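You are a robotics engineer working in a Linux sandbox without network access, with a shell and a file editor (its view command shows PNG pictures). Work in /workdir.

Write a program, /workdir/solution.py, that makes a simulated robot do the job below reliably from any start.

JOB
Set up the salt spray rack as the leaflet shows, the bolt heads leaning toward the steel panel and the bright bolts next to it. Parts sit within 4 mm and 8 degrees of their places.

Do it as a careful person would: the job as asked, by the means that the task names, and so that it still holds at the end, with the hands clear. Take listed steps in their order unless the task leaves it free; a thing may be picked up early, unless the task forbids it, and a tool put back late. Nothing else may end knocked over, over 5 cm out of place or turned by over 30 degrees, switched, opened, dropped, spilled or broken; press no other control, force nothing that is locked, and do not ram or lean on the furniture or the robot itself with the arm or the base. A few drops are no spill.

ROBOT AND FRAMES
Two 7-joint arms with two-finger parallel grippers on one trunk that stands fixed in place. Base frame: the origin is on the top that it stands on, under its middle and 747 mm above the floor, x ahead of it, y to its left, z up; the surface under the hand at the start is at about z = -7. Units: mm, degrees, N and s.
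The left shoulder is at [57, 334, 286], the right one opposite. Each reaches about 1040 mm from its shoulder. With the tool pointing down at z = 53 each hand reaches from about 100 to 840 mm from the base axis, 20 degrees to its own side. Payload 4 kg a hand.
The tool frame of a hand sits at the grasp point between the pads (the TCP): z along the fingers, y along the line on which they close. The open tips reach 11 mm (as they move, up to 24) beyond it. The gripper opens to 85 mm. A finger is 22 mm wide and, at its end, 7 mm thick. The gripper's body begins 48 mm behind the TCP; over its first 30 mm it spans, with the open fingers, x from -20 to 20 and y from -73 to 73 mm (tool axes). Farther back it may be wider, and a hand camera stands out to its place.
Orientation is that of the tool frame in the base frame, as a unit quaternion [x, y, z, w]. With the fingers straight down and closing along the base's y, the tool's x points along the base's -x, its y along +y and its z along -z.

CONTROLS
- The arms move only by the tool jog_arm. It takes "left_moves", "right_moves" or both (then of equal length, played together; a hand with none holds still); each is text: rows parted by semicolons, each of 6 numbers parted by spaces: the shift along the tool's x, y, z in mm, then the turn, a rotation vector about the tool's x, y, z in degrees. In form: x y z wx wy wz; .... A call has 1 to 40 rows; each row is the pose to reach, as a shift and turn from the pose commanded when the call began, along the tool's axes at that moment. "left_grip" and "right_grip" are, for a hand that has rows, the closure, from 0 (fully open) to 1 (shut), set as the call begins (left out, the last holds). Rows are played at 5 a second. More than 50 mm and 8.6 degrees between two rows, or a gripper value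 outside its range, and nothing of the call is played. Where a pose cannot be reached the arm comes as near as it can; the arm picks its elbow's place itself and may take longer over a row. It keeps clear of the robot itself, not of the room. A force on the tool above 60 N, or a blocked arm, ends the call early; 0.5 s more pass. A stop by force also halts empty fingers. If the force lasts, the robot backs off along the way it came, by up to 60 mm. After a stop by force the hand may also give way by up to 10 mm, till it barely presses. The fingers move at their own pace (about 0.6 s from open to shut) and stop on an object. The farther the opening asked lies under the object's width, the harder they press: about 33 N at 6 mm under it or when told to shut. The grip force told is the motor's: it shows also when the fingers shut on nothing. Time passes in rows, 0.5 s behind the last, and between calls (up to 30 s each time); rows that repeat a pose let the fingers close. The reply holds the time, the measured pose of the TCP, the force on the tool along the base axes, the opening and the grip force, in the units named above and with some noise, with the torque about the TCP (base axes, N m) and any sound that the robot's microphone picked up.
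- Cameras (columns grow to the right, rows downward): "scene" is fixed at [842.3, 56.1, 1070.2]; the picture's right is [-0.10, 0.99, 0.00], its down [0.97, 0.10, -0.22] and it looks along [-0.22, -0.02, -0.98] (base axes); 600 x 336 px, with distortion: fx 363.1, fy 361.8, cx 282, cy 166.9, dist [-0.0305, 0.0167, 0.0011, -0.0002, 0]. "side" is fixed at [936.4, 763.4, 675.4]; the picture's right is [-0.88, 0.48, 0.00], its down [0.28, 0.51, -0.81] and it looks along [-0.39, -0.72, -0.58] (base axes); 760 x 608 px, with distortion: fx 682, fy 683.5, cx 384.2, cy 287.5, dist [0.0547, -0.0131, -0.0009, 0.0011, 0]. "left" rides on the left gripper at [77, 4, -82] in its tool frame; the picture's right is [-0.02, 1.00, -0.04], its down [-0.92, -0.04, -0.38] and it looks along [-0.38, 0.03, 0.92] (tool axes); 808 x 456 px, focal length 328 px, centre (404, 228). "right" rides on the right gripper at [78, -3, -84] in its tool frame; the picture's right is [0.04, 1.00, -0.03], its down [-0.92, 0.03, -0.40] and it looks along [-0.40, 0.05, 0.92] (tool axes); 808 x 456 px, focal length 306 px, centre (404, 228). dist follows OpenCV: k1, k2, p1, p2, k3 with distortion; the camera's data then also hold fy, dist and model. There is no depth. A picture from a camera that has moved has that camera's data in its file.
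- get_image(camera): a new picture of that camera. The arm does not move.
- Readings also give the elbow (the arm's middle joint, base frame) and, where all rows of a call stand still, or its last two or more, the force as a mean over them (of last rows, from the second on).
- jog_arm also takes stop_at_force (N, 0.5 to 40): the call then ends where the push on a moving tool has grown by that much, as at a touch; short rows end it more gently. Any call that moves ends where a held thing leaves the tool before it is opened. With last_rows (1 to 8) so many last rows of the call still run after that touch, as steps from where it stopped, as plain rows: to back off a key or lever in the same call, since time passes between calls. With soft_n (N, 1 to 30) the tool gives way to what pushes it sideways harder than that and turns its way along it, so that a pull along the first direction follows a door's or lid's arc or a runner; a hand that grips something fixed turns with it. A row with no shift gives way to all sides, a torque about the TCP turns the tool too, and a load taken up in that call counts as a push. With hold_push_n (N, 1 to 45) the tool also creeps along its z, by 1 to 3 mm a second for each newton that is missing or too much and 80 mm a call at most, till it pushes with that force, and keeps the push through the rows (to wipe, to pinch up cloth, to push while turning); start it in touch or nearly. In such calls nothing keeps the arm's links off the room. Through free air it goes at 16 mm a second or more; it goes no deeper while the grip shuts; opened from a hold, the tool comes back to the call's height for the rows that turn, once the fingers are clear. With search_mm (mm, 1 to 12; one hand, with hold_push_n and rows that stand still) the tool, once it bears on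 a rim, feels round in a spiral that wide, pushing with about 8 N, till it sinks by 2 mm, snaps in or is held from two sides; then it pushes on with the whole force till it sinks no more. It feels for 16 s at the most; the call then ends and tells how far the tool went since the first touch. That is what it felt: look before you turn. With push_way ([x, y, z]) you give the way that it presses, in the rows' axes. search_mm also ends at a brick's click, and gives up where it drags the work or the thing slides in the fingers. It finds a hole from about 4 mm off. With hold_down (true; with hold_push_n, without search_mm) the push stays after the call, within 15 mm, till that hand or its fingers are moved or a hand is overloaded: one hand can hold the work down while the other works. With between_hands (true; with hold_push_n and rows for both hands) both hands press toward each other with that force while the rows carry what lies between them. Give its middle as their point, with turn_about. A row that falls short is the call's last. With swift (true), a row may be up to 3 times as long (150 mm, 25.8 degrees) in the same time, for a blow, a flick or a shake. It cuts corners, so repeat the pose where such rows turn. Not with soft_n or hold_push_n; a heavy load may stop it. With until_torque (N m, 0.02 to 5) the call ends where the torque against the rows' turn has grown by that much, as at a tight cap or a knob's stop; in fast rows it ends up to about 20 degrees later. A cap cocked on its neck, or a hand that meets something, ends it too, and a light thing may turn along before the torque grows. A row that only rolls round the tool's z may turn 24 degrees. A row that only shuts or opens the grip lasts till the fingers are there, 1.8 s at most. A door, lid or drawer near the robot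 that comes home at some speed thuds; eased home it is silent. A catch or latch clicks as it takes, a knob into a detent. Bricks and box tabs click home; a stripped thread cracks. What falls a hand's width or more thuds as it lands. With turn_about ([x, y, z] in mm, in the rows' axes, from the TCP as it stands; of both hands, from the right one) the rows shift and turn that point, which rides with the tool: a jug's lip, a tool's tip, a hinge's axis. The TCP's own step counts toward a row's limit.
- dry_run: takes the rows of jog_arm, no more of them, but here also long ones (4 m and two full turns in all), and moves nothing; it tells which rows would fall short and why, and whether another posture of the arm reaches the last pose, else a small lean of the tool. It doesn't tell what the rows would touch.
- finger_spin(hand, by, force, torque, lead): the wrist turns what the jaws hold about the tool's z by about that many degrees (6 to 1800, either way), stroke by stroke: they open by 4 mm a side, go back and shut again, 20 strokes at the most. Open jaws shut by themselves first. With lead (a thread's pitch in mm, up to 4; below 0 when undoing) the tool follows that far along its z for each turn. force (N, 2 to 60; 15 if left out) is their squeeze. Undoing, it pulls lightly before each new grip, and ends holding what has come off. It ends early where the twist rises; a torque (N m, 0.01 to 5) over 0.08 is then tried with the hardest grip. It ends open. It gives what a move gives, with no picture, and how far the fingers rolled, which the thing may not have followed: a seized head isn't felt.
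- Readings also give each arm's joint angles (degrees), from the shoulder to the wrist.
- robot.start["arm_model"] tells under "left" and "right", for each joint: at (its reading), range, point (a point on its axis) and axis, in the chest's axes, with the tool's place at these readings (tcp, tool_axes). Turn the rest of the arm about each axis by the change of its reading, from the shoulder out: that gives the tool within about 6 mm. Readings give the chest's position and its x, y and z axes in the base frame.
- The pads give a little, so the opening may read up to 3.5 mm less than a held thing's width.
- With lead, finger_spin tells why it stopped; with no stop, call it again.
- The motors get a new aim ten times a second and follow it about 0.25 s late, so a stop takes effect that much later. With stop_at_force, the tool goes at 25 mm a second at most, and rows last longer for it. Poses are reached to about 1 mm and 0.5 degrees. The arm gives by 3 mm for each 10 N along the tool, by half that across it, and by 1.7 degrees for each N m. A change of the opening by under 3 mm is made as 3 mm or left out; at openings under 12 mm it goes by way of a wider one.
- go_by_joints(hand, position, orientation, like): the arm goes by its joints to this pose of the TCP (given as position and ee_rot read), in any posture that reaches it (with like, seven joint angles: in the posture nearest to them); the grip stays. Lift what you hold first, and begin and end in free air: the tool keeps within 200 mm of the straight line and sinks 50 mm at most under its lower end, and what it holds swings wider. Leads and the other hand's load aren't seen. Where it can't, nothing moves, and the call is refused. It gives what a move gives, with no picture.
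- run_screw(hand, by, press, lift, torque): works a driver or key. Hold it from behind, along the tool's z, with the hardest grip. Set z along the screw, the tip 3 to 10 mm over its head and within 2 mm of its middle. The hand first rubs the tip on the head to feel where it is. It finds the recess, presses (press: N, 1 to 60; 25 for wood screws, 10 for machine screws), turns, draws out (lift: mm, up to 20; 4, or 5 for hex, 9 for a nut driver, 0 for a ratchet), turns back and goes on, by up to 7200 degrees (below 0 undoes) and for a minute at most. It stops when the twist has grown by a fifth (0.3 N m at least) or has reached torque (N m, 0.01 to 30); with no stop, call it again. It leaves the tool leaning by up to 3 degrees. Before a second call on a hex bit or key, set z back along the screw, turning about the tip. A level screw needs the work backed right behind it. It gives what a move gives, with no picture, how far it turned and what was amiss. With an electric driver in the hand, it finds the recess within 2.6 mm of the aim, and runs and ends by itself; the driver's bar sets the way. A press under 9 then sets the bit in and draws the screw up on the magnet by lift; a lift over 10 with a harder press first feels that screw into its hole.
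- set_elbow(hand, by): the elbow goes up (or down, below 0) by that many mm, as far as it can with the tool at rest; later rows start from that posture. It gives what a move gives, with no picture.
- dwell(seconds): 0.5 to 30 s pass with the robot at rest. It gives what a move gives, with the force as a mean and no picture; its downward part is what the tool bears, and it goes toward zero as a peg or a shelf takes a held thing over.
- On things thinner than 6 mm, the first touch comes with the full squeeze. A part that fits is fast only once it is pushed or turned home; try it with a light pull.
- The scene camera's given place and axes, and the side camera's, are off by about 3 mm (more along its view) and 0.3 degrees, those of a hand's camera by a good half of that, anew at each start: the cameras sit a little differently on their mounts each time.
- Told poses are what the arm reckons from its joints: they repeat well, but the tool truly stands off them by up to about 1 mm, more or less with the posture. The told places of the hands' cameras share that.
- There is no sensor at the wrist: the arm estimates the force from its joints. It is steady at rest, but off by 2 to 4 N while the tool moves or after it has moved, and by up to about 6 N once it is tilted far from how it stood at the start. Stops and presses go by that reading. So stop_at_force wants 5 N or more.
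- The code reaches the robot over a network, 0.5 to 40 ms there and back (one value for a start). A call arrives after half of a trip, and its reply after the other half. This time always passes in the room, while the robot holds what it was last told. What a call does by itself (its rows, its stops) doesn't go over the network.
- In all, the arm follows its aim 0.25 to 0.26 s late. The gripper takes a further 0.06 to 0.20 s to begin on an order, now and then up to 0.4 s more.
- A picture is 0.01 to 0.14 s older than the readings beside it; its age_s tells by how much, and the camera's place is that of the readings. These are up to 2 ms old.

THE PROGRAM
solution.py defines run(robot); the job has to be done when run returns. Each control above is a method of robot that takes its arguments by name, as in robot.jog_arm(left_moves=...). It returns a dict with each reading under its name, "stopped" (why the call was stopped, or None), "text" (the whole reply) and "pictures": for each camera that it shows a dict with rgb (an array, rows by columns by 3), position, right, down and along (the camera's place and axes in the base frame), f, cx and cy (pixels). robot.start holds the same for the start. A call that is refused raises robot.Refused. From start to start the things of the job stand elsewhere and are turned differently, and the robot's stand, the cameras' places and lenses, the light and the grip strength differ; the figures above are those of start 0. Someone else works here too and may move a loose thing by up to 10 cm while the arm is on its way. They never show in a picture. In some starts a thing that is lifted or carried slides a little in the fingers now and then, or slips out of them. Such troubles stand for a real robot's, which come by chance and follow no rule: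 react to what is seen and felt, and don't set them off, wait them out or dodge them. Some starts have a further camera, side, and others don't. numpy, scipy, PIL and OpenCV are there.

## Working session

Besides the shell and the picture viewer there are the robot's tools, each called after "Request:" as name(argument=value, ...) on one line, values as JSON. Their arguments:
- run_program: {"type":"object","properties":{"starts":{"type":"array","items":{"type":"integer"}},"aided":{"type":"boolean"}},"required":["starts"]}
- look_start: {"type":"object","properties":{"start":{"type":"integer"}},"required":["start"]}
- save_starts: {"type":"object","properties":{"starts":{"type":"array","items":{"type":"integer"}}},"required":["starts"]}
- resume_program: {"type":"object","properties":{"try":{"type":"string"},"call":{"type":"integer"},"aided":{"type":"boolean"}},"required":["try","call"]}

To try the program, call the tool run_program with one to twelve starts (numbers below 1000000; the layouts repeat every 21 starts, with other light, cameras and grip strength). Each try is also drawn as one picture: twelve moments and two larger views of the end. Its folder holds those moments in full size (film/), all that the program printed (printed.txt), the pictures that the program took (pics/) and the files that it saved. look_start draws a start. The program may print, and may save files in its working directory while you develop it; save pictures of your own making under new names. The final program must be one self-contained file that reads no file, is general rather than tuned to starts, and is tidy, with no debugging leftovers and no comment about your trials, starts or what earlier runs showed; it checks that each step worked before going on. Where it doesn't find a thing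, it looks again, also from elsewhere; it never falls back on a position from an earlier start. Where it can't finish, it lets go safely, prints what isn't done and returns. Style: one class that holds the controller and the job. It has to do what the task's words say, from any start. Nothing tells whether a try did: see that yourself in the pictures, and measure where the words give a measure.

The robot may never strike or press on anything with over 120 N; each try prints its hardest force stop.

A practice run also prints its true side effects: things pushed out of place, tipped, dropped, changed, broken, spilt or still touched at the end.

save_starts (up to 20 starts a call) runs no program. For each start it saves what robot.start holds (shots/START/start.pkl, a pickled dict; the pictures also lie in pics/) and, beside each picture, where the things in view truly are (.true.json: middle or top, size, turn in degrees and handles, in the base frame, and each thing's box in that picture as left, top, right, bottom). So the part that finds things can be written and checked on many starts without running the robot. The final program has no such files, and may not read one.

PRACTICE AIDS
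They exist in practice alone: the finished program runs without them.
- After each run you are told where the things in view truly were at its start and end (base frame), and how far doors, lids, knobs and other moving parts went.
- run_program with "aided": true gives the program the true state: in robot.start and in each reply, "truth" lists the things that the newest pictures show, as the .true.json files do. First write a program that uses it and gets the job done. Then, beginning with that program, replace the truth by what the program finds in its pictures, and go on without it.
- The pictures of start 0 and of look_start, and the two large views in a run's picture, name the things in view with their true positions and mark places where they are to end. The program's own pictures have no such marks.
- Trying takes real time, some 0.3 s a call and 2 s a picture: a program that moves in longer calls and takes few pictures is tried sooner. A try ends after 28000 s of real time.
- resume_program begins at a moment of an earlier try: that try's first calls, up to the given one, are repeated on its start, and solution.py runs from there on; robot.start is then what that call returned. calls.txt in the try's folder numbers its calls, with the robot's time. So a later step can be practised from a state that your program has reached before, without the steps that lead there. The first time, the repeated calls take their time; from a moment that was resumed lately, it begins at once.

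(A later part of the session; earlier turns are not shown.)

```bash
cd /workdir && wc -l src/*.py && cat src/a_geo.py src/b_shapes.py
```

```text
   85 src/a_geo.py
  167 src/b_shapes.py
  157 src/c_parts.py
  196 src/d_vision.py
  106 src/e_kinds.py
  159 src/f_detect.py
  120 src/g_arm.py
  448 src/h_control.py
  381 src/i_handle.py
   45 src/z_dev.py
 1864 total
"""Builds the salt spray rack with two arms, guided by the hand cameras and by touch."""
from functools import lru_cache
from itertools import product
from types import SimpleNamespace as Record

import cv2
import numpy as np
from scipy.spatial import ConvexHull
from scipy.spatial.transform import Rotation

HANDS = ("left", "right")
SIDE = {"left": 1.0, "right": -1.0}
OTHER = {"left": "right", "right": "left"}
X, Y, Z = np.eye(3)


# ---------------------------------------------------------------- poses (4 x 4, mm, degrees)

def shift(x=0.0, y=0.0, z=0.0):
    pose = np.eye(4)
    pose[:3, 3] = x, y, z
    return pose


def turn(x=0.0, y=0.0, z=0.0):
    """Pose that turns by a rotation vector."""
    pose = np.eye(4)
    pose[:3, :3] = cv2.Rodrigues(np.radians(np.array([x, y, z], float)))[0]
    return pose


def inverse(pose):
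    back = np.eye(4)
    back[:3, :3] = pose[:3, :3].T
    back[:3, 3] = -pose[:3, 3] @ pose[:3, :3]
    return back


def to_pose(step):
    return shift(*step[:3]) @ turn(*step[3:])


def to_step(pose):
    return np.r_[pose[:3, 3], Rotation.from_matrix(pose[:3, :3]).as_rotvec(degrees=True)]


def apply(pose, points):
    return np.asarray(points, float) @ pose[:3, :3].T + pose[:3, 3]


def length(vectors):
    return np.linalg.norm(vectors, axis=-1)


def unit(vectors):
    return vectors / np.maximum(length(vectors), 1e-9)[..., None]


def angle(a, b):
    return np.degrees(np.arccos(np.clip(np.sum(unit(a) * unit(b), axis=-1), -1, 1)))


def swing(a, b):
    """Shortest turn, as a rotation vector, that takes direction a to direction b."""
    return unit(np.cross(a, b)) * angle(a, b)


def placed(pose, position):
    moved = pose.copy()
    moved[:3, 3] = position
    return moved


FINGERS_DOWN = turn(y=180)


def lean_and_yaw(tool):
    lean = swing(-Z, tool[:3, 2])
    upright = turn(*-lean) @ tool
    return lean, np.degrees(np.arctan2(-upright[0, 1], upright[1, 1]))


def tool_pose(position, lean, yaw):
    return placed(turn(*lean) @ turn(z=yaw) @ FINGERS_DOWN, position)


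# ---------------------------------------------------------------- shapes
# A shape has convex solids (corner points), edges (point, direction) and rounds (point on the
# axis, axis, radius, slope), whose outline depends on where they are seen from.

def piece(solids=(), edges=(), rounds=()):
    return Record(solids=list(solids), edges=np.reshape(edges, (-1, 6)), rounds=np.reshape(rounds, (-1, 8)))


def union(*pieces):
    return piece([solid for p in pieces for solid in p.solids],
                 np.vstack([p.edges for p in pieces]), np.vstack([p.rounds for p in pieces]))


def moved(shape, pose, scale=1.0):
    def carry(rows):
        rows = rows.copy()
        rows[:, :3] = apply(pose, rows[:, :3] * scale)
        rows[:, 3:6] = rows[:, 3:6] @ pose[:3, :3].T
        rows[:, 6:7] *= scale
        return rows
    return piece([apply(pose, solid * scale) for solid in shape.solids], carry(shape.edges), carry(shape.rounds))


def spread(size, pitch):
    """Fractions that divide a stretch evenly."""
    count = int(size / pitch + 0.37)
    return (np.arange(count) + 0.5) / max(count, 1)


def lines(starts, ends, pitch):
    return piece(edges=[np.r_[a + t * (b - a), unit(b - a)]
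                        for a, b in zip(starts, ends) for t in spread(length(b - a), pitch)])


def level(outline, z):
    return np.array([(x, y, z) for x, y in outline], float)


def loop(outline, z, pitch=3.0):
    return lines(level(outline, z), np.roll(level(outline, z), 1, axis=0), pitch)


def rectangle(x0, x1, y0, y1):
    return [(x0, y0), (x1, y0), (x1, y1), (x0, y1)]


def polygon(radius, corners):
    angles = np.arange(corners) * 2 * np.pi / corners
    return np.c_[np.cos(angles), np.sin(angles)] * radius


def block(outline, z0, z1):
    return piece([np.vstack([level(outline, z0), level(outline, z1)])])


def frame(outline, z0, z1, pitch=3.0):
    return union(loop(outline, z0, pitch), loop(outline, z1, pitch),
                 lines(level(outline, z0), level(outline, z1), pitch))


def prism(outline, z0, z1, pitch=3.0):
    return union(block(outline, z0, z1), frame(outline, z0, z1, pitch))


def circle(radius, z, x=0.0, y=0.0):
    ring = level(polygon(1.0, int(12.37 + 1.5 * radius)), 0)
    return piece(edges=np.c_[ring * radius + (x, y, z), np.cross(Z, ring)])


def cone(r0, z0, r1, z1):
    corners = 12 if max(r0, r1) < 25 else 20
    solid = np.vstack([level(polygon(r0, corners), z0), level(polygon(r1, corners), z1)])
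    return piece([solid], rounds=[(0, 0, z0 + t * (z1 - z0), 0, 0, 1, r0 + t * (r1 - r0), (r1 - r0) / (z1 - z0))
                                  for t in spread(z1 - z0, 3.0)])


def skin(corners, pitch):
    """Points all over the surface of a convex solid."""
    points = [corners]
    for a, b, c in corners[ConvexHull(corners).simplices]:
        n = int(2 * max(length(b - a), length(c - a)) / pitch) + 1
        i, j = np.triu_indices(n + 1)
        points.append(a + np.outer(i / n, b - a) + np.outer((j - i) / n, c - a))
    points = np.vstack(points)
    keep = np.unique(np.round(points / pitch), axis=0, return_index=True)[1]
    return points[np.union1d(keep, np.arange(len(corners)))]


def finish(shape, scale=1.0, pitch=None, mirror=False):
    """Scales a shape and adds what sight lines and clearances are computed from."""
    shape = moved(shape, np.eye(4), scale)
    shape.planes = [np.unique(ConvexHull(solid).equations.round(5), axis=0) for solid in shape.solids]
    shape.low = np.array([solid.min(axis=0) for solid in shape.solids])
    shape.high = np.array([solid.max(axis=0) for solid in shape.solids])
    shape.corners, shape.mirror = np.vstack(shape.solids), mirror
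    if pitch:
        shape.skin = np.vstack([skin(solid, pitch) for solid in shape.solids])
    return shape


def lit_edges(shape, eye, up):
    """The edges of a mirror's faces that reflect the room above; its other faces look like the ground."""
    points, lit = shape.edges[:, :3], False
    sight = unit(eye - points)
    for planes in shape.planes:
        outside, facing = points @ planes[:, :3].T + planes[:, 3], sight @ planes[:, :3].T
        skyward = (facing > 0) & (2 * facing * (planes[:, :3] @ up) > (sight @ up)[:, None])
        lit = lit | (outside.max(axis=1) < 0.3) & np.any(skyward & (outside > -0.1), axis=1)
    return shape.edges[lit]


def contour(shape, eye, up):
    """Edge points and their directions for an eye and a way up given in the shape's frame."""
    centre, axis, radius, slope = np.split(shape.rounds, [3, 6, 7], axis=1)
    height = np.sum((eye - centre) * axis, axis=1, keepdims=True)
    toward = eye - centre - height * axis
    distance = np.maximum(length(toward)[:, None], 1e-6)
    rows, cos = [shape.edges], (radius + slope * height) / distance
    if shape.mirror and abs(up[2]) < 0.6:
        # On a lying mirror the outline is where it reflects the horizon.
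        rows, toward = [lit_edges(shape, eye, up)], unit(toward) + unit(up * (1, 1, 0))
        cos = np.sqrt(np.maximum(1 + height / distance * up[2] / length(up[:2]), 0) / 2)
    seen = np.abs(cos[:, 0]) < 0.97
    for side in (1, -1):
        out = cos * unit(toward) + side * np.sqrt(np.maximum(1 - cos ** 2, 0)) * np.cross(axis, unit(toward))
        rows.append(np.c_[centre + radius * out, unit(axis + slope * out)][seen])
    rows = np.vstack(rows)
    return rows[:, :3], rows[:, 3:]


def hidden(points, eye, bodies, margin=-0.15):
    """Which points have a body (shape, pose), grown by the margin, between them and the eye."""
    covered = np.zeros(len(points), bool)
    for shape, pose in bodies:
        start, end = apply(inverse(pose), points), apply(inverse(pose), eye)
        rays = unit(start - end)
        middles = (shape.low + shape.high) / 2 - end
        radii = length(shape.high - shape.low) / 2 + abs(margin)
        near = length(middles) ** 2 - (rays @ middles.T) ** 2 < radii ** 2
        for k in np.flatnonzero(near.any(axis=0)):
            index = np.flatnonzero(near[:, k] & ~covered)
            normals, offsets = shape.planes[k][:, :3], shape.planes[k][:, 3] - margin
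            outside = start[index] @ normals.T + offsets
            rate = end @ normals.T + offsets - outside
            at = -outside / np.where(np.abs(rate) < 1e-9, 1e-9, rate)
            enter = np.where(rate <= -1e-9, at, 0).max(axis=1, initial=0)
            leave = np.where(rate > -1e-9, at, 1).min(axis=1, initial=1)
            covered[index] = enter < leave
    return covered


def distances(points, bodies, limit):
    """About how far each point is from the nearest body, up to a limit; negative inside."""
    nearest = np.full(len(points), float(limit))
    for shape, pose in bodies:
        local = apply(inverse(pose), points)
        close = np.all((shape.low - limit < local.max(axis=0)) & (shape.high + limit > local.min(axis=0)), axis=1)
        for k in np.flatnonzero(close):
            index = np.arange(len(local))
            for axis in (2, 1, 0):
                along = local[index, axis]
                index = index[(along > shape.low[k, axis] - limit) & (along < shape.high[k, axis] + limit)]
            outside = (local[index] @ shape.planes[k][:, :3].T + shape.planes[k][:, 3]).max(axis=1)
            nearest[index] = np.minimum(nearest[index], outside)
    return nearest
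```

```bash
cd /workdir && cat src/c_parts.py src/d_vision.py
```

```text
# ---------------------------------------------------------------- the kit, at its nominal size
# Kit frame: origin on the mat between the slots, x toward the panel's holder, y along the bars.

USUAL_SCALE = 0.96
SLOPE = 20.0
MAT = rectangle(-79.3, 219.3, -419.7, 419.7)
BASE = rectangle(-70, 108, -150, 150)
TABLE_LEVEL, BASE_LEVEL = -8.0, 17.8
PANEL_CLIP = shift(94.9, 0, BASE_LEVEL) @ turn(y=-SLOPE)
PANEL_STAND = shift(112.1, 205, 1.5) @ turn(y=-SLOPE)


def panel_holder(height):
    mouth = lines(level([(-3, -28), (3, -28)], height), level([(-3, 28), (3, 28)], height), 4)
    return union(prism(rectangle(-8, 8, -30, 30), -4, height, 4), mouth)


def ring(outer, inner, height):
    return union(cone(outer, 0, outer, height), circle(outer, 0), circle(outer, height), circle(inner, height))


def base_shape():
    slots = [moved(loop(rectangle(-55.35, 55.35, -6.3, 6.3), BASE_LEVEL), shift(y=y)) for y in (85, -85)]
    sockets = [circle(15.55, BASE_LEVEL - 0.5, 0, y) for y in (127, -127)]
    return union(prism(BASE, 0, BASE_LEVEL, 6), *slots, *sockets)


def holders_shape():
    label = block(rectangle(193, 215.5, -408.5, -308), -1, 0.1)
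    pieces = [label, moved(panel_holder(22), PANEL_CLIP), moved(panel_holder(20), PANEL_STAND)]
    for side in (1, -1):
        holes = [circle(6.4, 23.7, 0, y) for y in (-42.3, 0, 42.3)]
        pieces += [moved(prism(rectangle(-63, 63, -14, 14), 0, 13.6, 6), shift(-5, 215 * side)),
                   moved(union(prism(rectangle(-14.1, 14.1, -62, 62), 0, 23.7, 6), *holes), shift(145.1, 320 * side)),
                   moved(ring(21, 15.5, 11.6), shift(75, 275 * side)),
                   moved(ring(20, 13.15, 19.6), shift(0, 350 * side))]
        pieces += [moved(prism(rectangle(-15, 15, -4, 4), 0, 9.7, 5), shift(165.1, y * side)) for y in (26, 204)]
    return union(*pieces)


def ground_shape():
    table = block(rectangle(-900, 900, -900, 900), -60, TABLE_LEVEL)
    return union(block(MAT, TABLE_LEVEL, 0), loop(MAT, 0, 12), table)


def floor_level(x, y):
    """The height of whatever a loose part would lie on: table, mat or base."""
    z = np.full(np.shape(x), TABLE_LEVEL)
    for ((x0, y0), _, (x1, y1), _), height in ((MAT, 0), (BASE, BASE_LEVEL)):
        z = np.where((x0 < x) & (x < x1) & (y0 < y) & (y < y1), height, z)
    return z


def plate_shape():
    teeth = [[(a, 71.8), (a, 86.5), (a + 1.5, 88), (b - 1.5, 88), (b, 86.5), (b, 71.8)]
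             for a, b in ((-55, -37.5), (-22.5, 22.5), (37.5, 55))]
    outline = [(-55, 0)] + sum(teeth, [])[1:-1] + [(55, 0)]
    solids = [block(face, -6, 6) for face in teeth + [rectangle(-55, 55, 0, 71.8), rectangle(-22.5, 22.5, 0, 80)]]
    return moved(union(frame(outline, -6, 6), *solids), turn(x=90))


def bar_shape():
    holes = [circle(6.5, z, 0, y) for y in (-48, 0, 48) for z in (-6.65, 6.65)]
    body = union(prism(rectangle(-16.1, 16.1, -78, 78), -6.65, 6.65, 4), *holes)
    tenons = [prism(rectangle(-6.85, 6.85, 78 * side, 99.8 * side), -6.85, 6.85) for side in (1, -1)]
    return union(moved(body, turn(y=SLOPE)), *tenons)


def bolt_shape():
    head = moved(prism(polygon(9.85, 6), 45, 52.6, 2.5), turn(z=30))
    return union(cone(5.75, 2.6, 5.75, 45), circle(5.75, 2.6), cone(3.5, 0, 5.65, 2.6), head)


def tube_shape():
    return union(cone(15, 0, 15, 99.6), circle(15, 0), circle(15, 99.6), circle(13.6, 99.6))


def funnel_shape():
    profile = [(11.8, 0), (12.65, 1.5), (12.65, 15), (16.8, 15), (16.8, 27.8), (5.2, 27.8), (50.2, 100), (50.2, 105.8)]
    walls = [cone(*a, *b) for a, b in zip(profile, profile[1:]) if a[1] < b[1]]
    return union(*walls, *[circle(*corner) for corner in profile[:1] + profile[3:]])


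def hollow_funnel_shape():
    """The funnel with an open bowl, so that its throat can be seen."""
    solid = funnel_shape()
    section = np.array([(3.8, 0, 27.8), (5.2, 0, 27.8), (50.2, 0, 100), (48.8, 0, 100)])
    stave = piece([np.vstack([section, apply(turn(z=18), section)])])
    return union(piece(solid.solids[:3], solid.edges, solid.rounds), circle(4.45, 29.5), circle(48.4, 105.5),
                 *[moved(stave, turn(z=yaw)) for yaw in range(0, 360, 18)])


def panel_shape():
    sheet = rectangle(-25.2, 25.2, 0, 80)
    solids = block(sheet, -0.1, 0.1), block(rectangle(-23, 23, 2, 78), -0.2, 0.2)
    return moved(union(*solids, loop(sheet, 0)), turn(z=90) @ turn(x=90))


def leaflet_shape():
    return moved(prism([(96.5, 0), (-55, 262), (-96.5, 0)], -210, 210, 12), turn(x=90))


def leaflet_space():
    """Where the leaflet may stand behind the kit."""
    return moved(block([(-115, -8), (-310, 262), (-380, 262), (-380, -8)], -330, 330), turn(x=90))


def blanket(height):
    """A body over the whole table that stands for things whose places aren't known."""
    return finish(block(rectangle(-900, 1200, -1200, 1200), 0, height)), np.eye(4)


def robot_posts():
    """The trunk and the two columns that carry the arms, in the base frame."""
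    column = union(cone(62, 0, 62, 360), block(rectangle(-65, 65, -65, 65), -10, 15))
    trunk = union(cone(55, -10, 55, 80), cone(35, 80, 35, 400))
    return finish(union(trunk, *[moved(column, shift(60, y)) for y in (330, -330)]))


# ---------------------------------------------------------------- the gripper, in the tool frame

FULL_WIDTH = 85.0
GAZE = unit(np.array([-0.2, 0.0, 0.98]))


def fingertip(width):
    """How far the tips reach beyond the TCP at an opening."""
    return np.sqrt(55 ** 2 - (width / 2 - 6.5) ** 2) - 30.5


@lru_cache(maxsize=None)
def gripper(width):
    half, tip = width / 2, fingertip(width)
    back = [(half + out, tip - up) for out, up in ((2, 5), (8, 5), (14, 15), (14, 46), (2, 46))]
    link = [(half + out, tip - up) for out, up in ((2, 38), (16, 38), (33, 46), (33, 58))] + [(66, -95), (10, -95)]
    upright = turn(z=90) @ turn(x=90)
    finger = union(block(rectangle(-11, 11, half, half + 7.5), tip - 37.5, tip),
                   moved(block(back, -8, 8), upright), moved(block(link, -20, 20), upright))
    fingers = finish(union(finger, moved(finger, turn(z=180))), pitch=6)
    body = finish(union(block(rectangle(-32, 32, -44, 44), -142, -68), cone(47, -360, 47, -135),
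                        block(rectangle(40, 95, -25, 25), -115, -70), block(rectangle(40, 95, -48, 48), -175, -140),
                        block(rectangle(-70, -30, -25, 25), -140, -95)), pitch=16)
    whole = finish(union(fingers, body))
    whole.skin, whole.fingers = np.vstack([fingers.skin, body.skin]), fingers
    whole.margin = np.clip(0.12 * (tip - 15 - whole.skin[:, 2]), 0, 20)
    return whole


def pad_marks(width):
    """Edges of the open pads that the hand's own camera sees sharply."""
    starts = [(11, 1.59, -25), (11, 6.81, -25), (11, 2, 8.49), (11, 2, -25.73), (-6, 0, 11.36), (-10.57, 0, -15)]
    ends = [(11, 1.59, 4), (11, 6.81, -10), (11, 6, 8.49), (11, 6, -25.73), (6, 0, 11.36), (-10.57, 0, 4)]
    marks = [lines((starts + Y * width / 2) * (1, side, 1), (ends + Y * width / 2) * (1, side, 1), 1.5)
             for side in (1, -1)]
    return finish(union(*marks, block(rectangle(-32, 32, -44, 44), -142, -68)))


# ---------------------------------------------------------------- fitting shapes to pictures

def make_view(picture):
    """A picture as a pinhole camera with its colour gradients."""
    rgb = np.ascontiguousarray(picture["rgb"], dtype=np.uint8)
    focal, centre = picture["f"], np.array([picture["cx"], picture["cy"]]) - 0.5
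    if "dist" in picture:
        lens = np.array([[focal, 0, centre[0]], [0, picture.get("fy", focal), centre[1]], [0, 0, 1]])
        ideal = lens.copy()
        ideal[1, 1] = focal
        rgb = cv2.undistort(rgb, lens, np.asarray(picture["dist"], float), None, ideal)
    pose = shift(*picture["position"])
    pose[:3, :3] = Rotation.from_matrix(np.c_[picture["right"], picture["down"], picture["along"]]).as_matrix()
    smooth = cv2.GaussianBlur(rgb.astype(np.float32), (0, 0), 0.8)
    slopes = [cv2.Sobel(smooth, -1, dx, 1 - dx, scale=0.125) for dx in (1, 0)]
    noise = float(np.median(length(slopes[0][::3, ::3])))
    clear = np.zeros(rgb.shape[:2], np.uint8)
    clear[4:-4, 4:-4] = 1
    return Record(rgb=smooth, slopes=slopes, faint=max(2.0, 2.0 * noise), pose=pose, focal=focal, centre=centre,
                  clear=clear)


def project(view, points):
    local = apply(inverse(view.pose), points)
    return local[..., :2] / np.maximum(local[..., 2:], 1.0) * view.focal + view.centre


def sample(image, pixels):
    """Values of an image at any array of pixel places; zero outside it."""
    flat = np.reshape(pixels, (-1, 2)).astype(np.float32)
    padded = np.vstack([flat, np.zeros((1024 - len(flat) % 1024, 2), np.float32)]).reshape(-1, 1024, 2)
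    values = cv2.remap(image, np.clip(padded, -9, 9999), None, cv2.INTER_LINEAR)
    return values.reshape(-1, *image.shape[2:])[:len(flat)].reshape(*pixels.shape[:-1], *image.shape[2:])


def silhouette(view, bodies, grow=0):
    """Mask of the pixels that bodies cover."""
    mask = np.zeros(view.clear.shape, np.uint8)
    for shape, pose in bodies:
        for solid in shape.solids:
            local = apply(inverse(view.pose) @ pose, solid)
            ahead, behind = local[local[:, 2] > 5], local[local[:, 2] <= 5]
            if len(ahead):
                spans = behind[:, None] - ahead
                cut = np.vstack([ahead, (ahead + spans * (5 - ahead[:, 2:]) / spans[..., 2:]).reshape(-1, 3)])
                pixels = (cut[:, :2] / cut[:, 2:] * view.focal + view.centre).clip(-3e4, 3e4)
                cv2.fillConvexPoly(mask, cv2.convexHull(np.round(pixels).astype(np.int32)), 1)
    return cv2.dilate(mask, np.ones((2 * grow + 1,) * 2, np.uint8)) > 0


def visible_edges(view, bodies, others=()):
    """Edge points of bodies, and their directions, that nothing hides in a view."""
    eye, rows = view.pose[:3, 3], []
    for shape, pose in bodies:
        points, directions = contour(shape, apply(inverse(pose), eye), pose[2, :3])
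        rows.append(np.c_[apply(pose, points), directions @ pose[:3, :3].T])
    points, directions = np.split(np.vstack(rows), 2, axis=1)
    keep = sample(view.clear, project(view, points)) > 0
    keep &= np.abs(np.sum(unit(points - eye) * directions, axis=1)) < 0.985
    for group in (bodies, others):
        if keep.any():
            keep[keep] = ~hidden(points[keep], eye, group)
    return points[keep], directions[keep]


def edge_offsets(view, points, directions, reach):
    """For each model edge point: its normal in the picture and how far along it the picture's edge lies."""
    pixels = project(view, points)
    along = unit(project(view, points + 0.1 * directions) - pixels)
    normal = np.c_[-along[:, 1], along[:, 0]]
    steps = np.arange(-np.ceil(reach) - 1, np.ceil(reach) + 1.5)
    places = pixels[:, None] + steps[:, None] * normal[:, None]
    places = places + np.reshape([-1.0, 1.0], (2, 1, 1, 1)) * along[:, None]
    gx, gy = (sample(slope, places).mean(axis=0) for slope in view.slopes)
    across = length(gx * normal[:, None, :1] + gy * normal[:, None, 1:])
    lengthwise = length(gx * along[:, None, :1] + gy * along[:, None, 1:])
    before, here, after = across[:, :-2], across[:, 1:-1], across[:, 2:]
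    peak = (here >= before) & (here > after) & (here > view.faint) & (lengthwise[:, 1:-1] < 0.5 * here)
    offsets = steps[1:-1] + np.clip(0.5 * (before - after) / np.minimum(before + after - 2 * here, -1e-6), -0.5, 0.5)
    merit = peak * np.sqrt(np.minimum(here, 40)) * np.exp(-(offsets / reach) ** 2)
    best = np.arange(len(points)), merit.argmax(axis=1)
    return normal, offsets[best], np.where(peak[best], here[best], 0)


def edge_pulls(view, points, directions, reach):
    """For each edge point: pixels that it moves for each mm, pixels that it is off, and its weight."""
    normal, offsets, strength = edge_offsets(view, points, directions, reach)
    local = apply(inverse(view.pose), points)
    rates = np.c_[normal, -np.sum(normal * local[:, :2], axis=1) / local[:, 2]] * view.focal / local[:, 2:]
    return rates @ view.pose[:3, :3].T, offsets, np.minimum(strength / 12, 1)


def levers(points, rates, pivot):
    """Pixels that each edge point moves for a shift along, and a turn about, the axes of a pivot."""
    rates = rates @ pivot[:3, :3]
    return np.c_[rates, np.radians(np.cross(apply(inverse(pivot), points), rates))]


def robust_step(rows, offsets, weights, slack, gone, softness, locked=0.0):
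    """Least squares step that discounts outliers and is drawn back by the way gone so far."""
    stiffness = np.diag(np.asarray(slack, float) ** -2) + np.outer(locked, locked)
    step = np.zeros(len(gone))
    for scale in (2.0, 1.4, 1.0, 1.0):
        trust = weights / (1 + ((offsets - rows @ step) / (scale * softness)) ** 2) ** 2
        information = rows.T @ (rows * trust[:, None]) + stiffness
        step = np.linalg.solve(information, rows.T @ (trust * offsets) - stiffness @ gone)
    return step


def fit(bodies, pivot, slack, views, others=(), reaches=(6, 4, 3, 2, 2), start=(0,) * 6, locked=0.0):
    """The motion that lays the edges of bodies on those in the pictures.

    In the pivot's axes: slack is the doubt, start the first guess and locked a way that they shouldn't go.
    """
    gone = to_pose(start)
    for count, reach in enumerate(reaches):
        here = pivot @ gone
        if count % 2 == 0:
            carried = [(shape, here @ inverse(pivot) @ pose) for shape, pose in bodies]
            edges, back = [visible_edges(view, carried, others) for view in views], inverse(here)
        parts = []
        for view, (points, directions) in zip(views, edges):
            points = apply(here @ back, points)
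            rates, offsets, weights = edge_pulls(view, points, directions @ (here @ back)[:3, :3].T, reach)
            parts.append((levers(points, rates, here), offsets, weights))
        step = robust_step(*map(np.concatenate, zip(*parts)), slack, to_step(gone), reach / 2, locked)
        gone = gone @ to_pose(step)
    hits = np.array([np.sum((w > 0) & (np.abs(o - r @ step) < 1.0)) for r, o, w in parts])
    counts = np.array([len(o) for _, o, _ in parts])
    motion = pivot @ gone @ inverse(pivot)
    return Record(motion=motion, pose=motion @ bodies[0][1], step=to_step(gone), hits=hits, counts=counts,
                  match=hits.sum() / (counts.sum() + 5))


def fit_mount(mount, width, views):
    """Where a camera truly sits on its hand, from the open pads in its pictures."""
    views = [Record(**{**vars(view), "pose": mount, "clear": np.ones_like(view.clear)}) for view in views]
    marks, slack = pad_marks(width), (3, 3, 3, 0.03, 0.03, 0.03)
    tries = [fit([(marks, shift(*offset))], np.eye(4), slack, views, reaches=(5, 3, 2, 2))
             for offset in [(0, 0, 0), *product((-2, 2), repeat=3)]]
    return inverse(max(tries, key=lambda found: found.match).pose) @ mount


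def adjust(kit, scale, mounts, views, reaches):
    """Fits the kit's pose and size, the cameras' mounts and the arms' small errors to all pictures at once."""
    names = sorted({view.camera for view in views})
    slack = [20] * 3 + [0.5, 0.5, 5] + [0.05]
    for name in names:
        slack += [0.2] * 3 + [0.25] * 3 if name in HANDS else [4] * 3 + [0.35] * 3
    first = len(slack)
    slack += ([0.55] * 3 + [0.04] * 3) * len(views)
    gone, model = np.zeros(len(slack)), union(ground_shape(), base_shape(), holders_shape())
    for reach in reaches:
        parts, bodies = [], [(finish(model, scale), kit)]
        for k, view in enumerate(views):
            points, directions = visible_edges(view, bodies)
            rates, offsets, weights = edge_pulls(view, points, directions, reach)
            rows = np.zeros((len(points), len(slack)))
            rows[:, :6] = levers(points, rates, kit)
            rows[:, 6] = np.sum(rates * (points - kit[:3, 3]), axis=1)
            for column in (7 + 6 * names.index(view.camera), first + 6 * k):
                rows[:, column:column + 6] = -levers(points, rates, view.carrier)
            parts.append((rows, offsets, 0.3 * weights))
        step = robust_step(*map(np.concatenate, zip(*parts)), slack, gone, reach / 2)
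        gone[7:] += step[7:]
        kit, scale = kit @ to_pose(step[:6]), scale * (1 + step[6])
        for name, change in zip(names, step[7:first].reshape(-1, 6)):
            mounts[name] = to_pose(change) @ mounts[name]
        for view, change in zip(views, step[first:].reshape(-1, 6)):
            view.carrier = view.carrier @ to_pose(change)
            view.pose = view.carrier @ mounts[view.camera]
    return kit, scale


def find_mat(views):
    """The kit's rough pose, from the green mat around the grey base."""
    pitch, size = 6.0, 181
    floor = np.stack(np.meshgrid(np.arange(-400, 1300, pitch), np.arange(-900, 900, pitch), [0], indexing="ij"), -1)
    floor, votes = floor[:, :, 0], 0
    for view in views:
        red, green, blue = np.moveaxis(np.log(view.rgb + 8), 2, 0)
        is_mat = (green - red > 0.13) & (green - blue > 0)
        votes = votes + sample(((2.0 * is_mat - 1) * view.clear).astype(np.float32), project(view, floor))
    votes, best = np.tanh(votes), (-np.inf, None)
    for yaw in range(0, 360, 2):
        pattern = np.zeros((size, size), np.float32)
        for outline, value in ((rectangle(-110, 250, -450, 450), -1), (MAT, 1), (BASE, -1)):
            corners = apply(turn(z=yaw), level(outline, 0))[:, 1::-1] * USUAL_SCALE / pitch + size // 2
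            cv2.fillConvexPoly(pattern, np.round(corners * 16).astype(np.int32), value, shift=4)
        scores = cv2.matchTemplate(votes, pattern, cv2.TM_CCORR) / np.abs(pattern).sum()
        i, j = np.unravel_index(scores.argmax(), scores.shape)
        if scores[i, j] > best[0]:
            best = scores[i, j], shift(*floor[i + size // 2, j + size // 2]) @ turn(z=yaw)
    return best[1]
```

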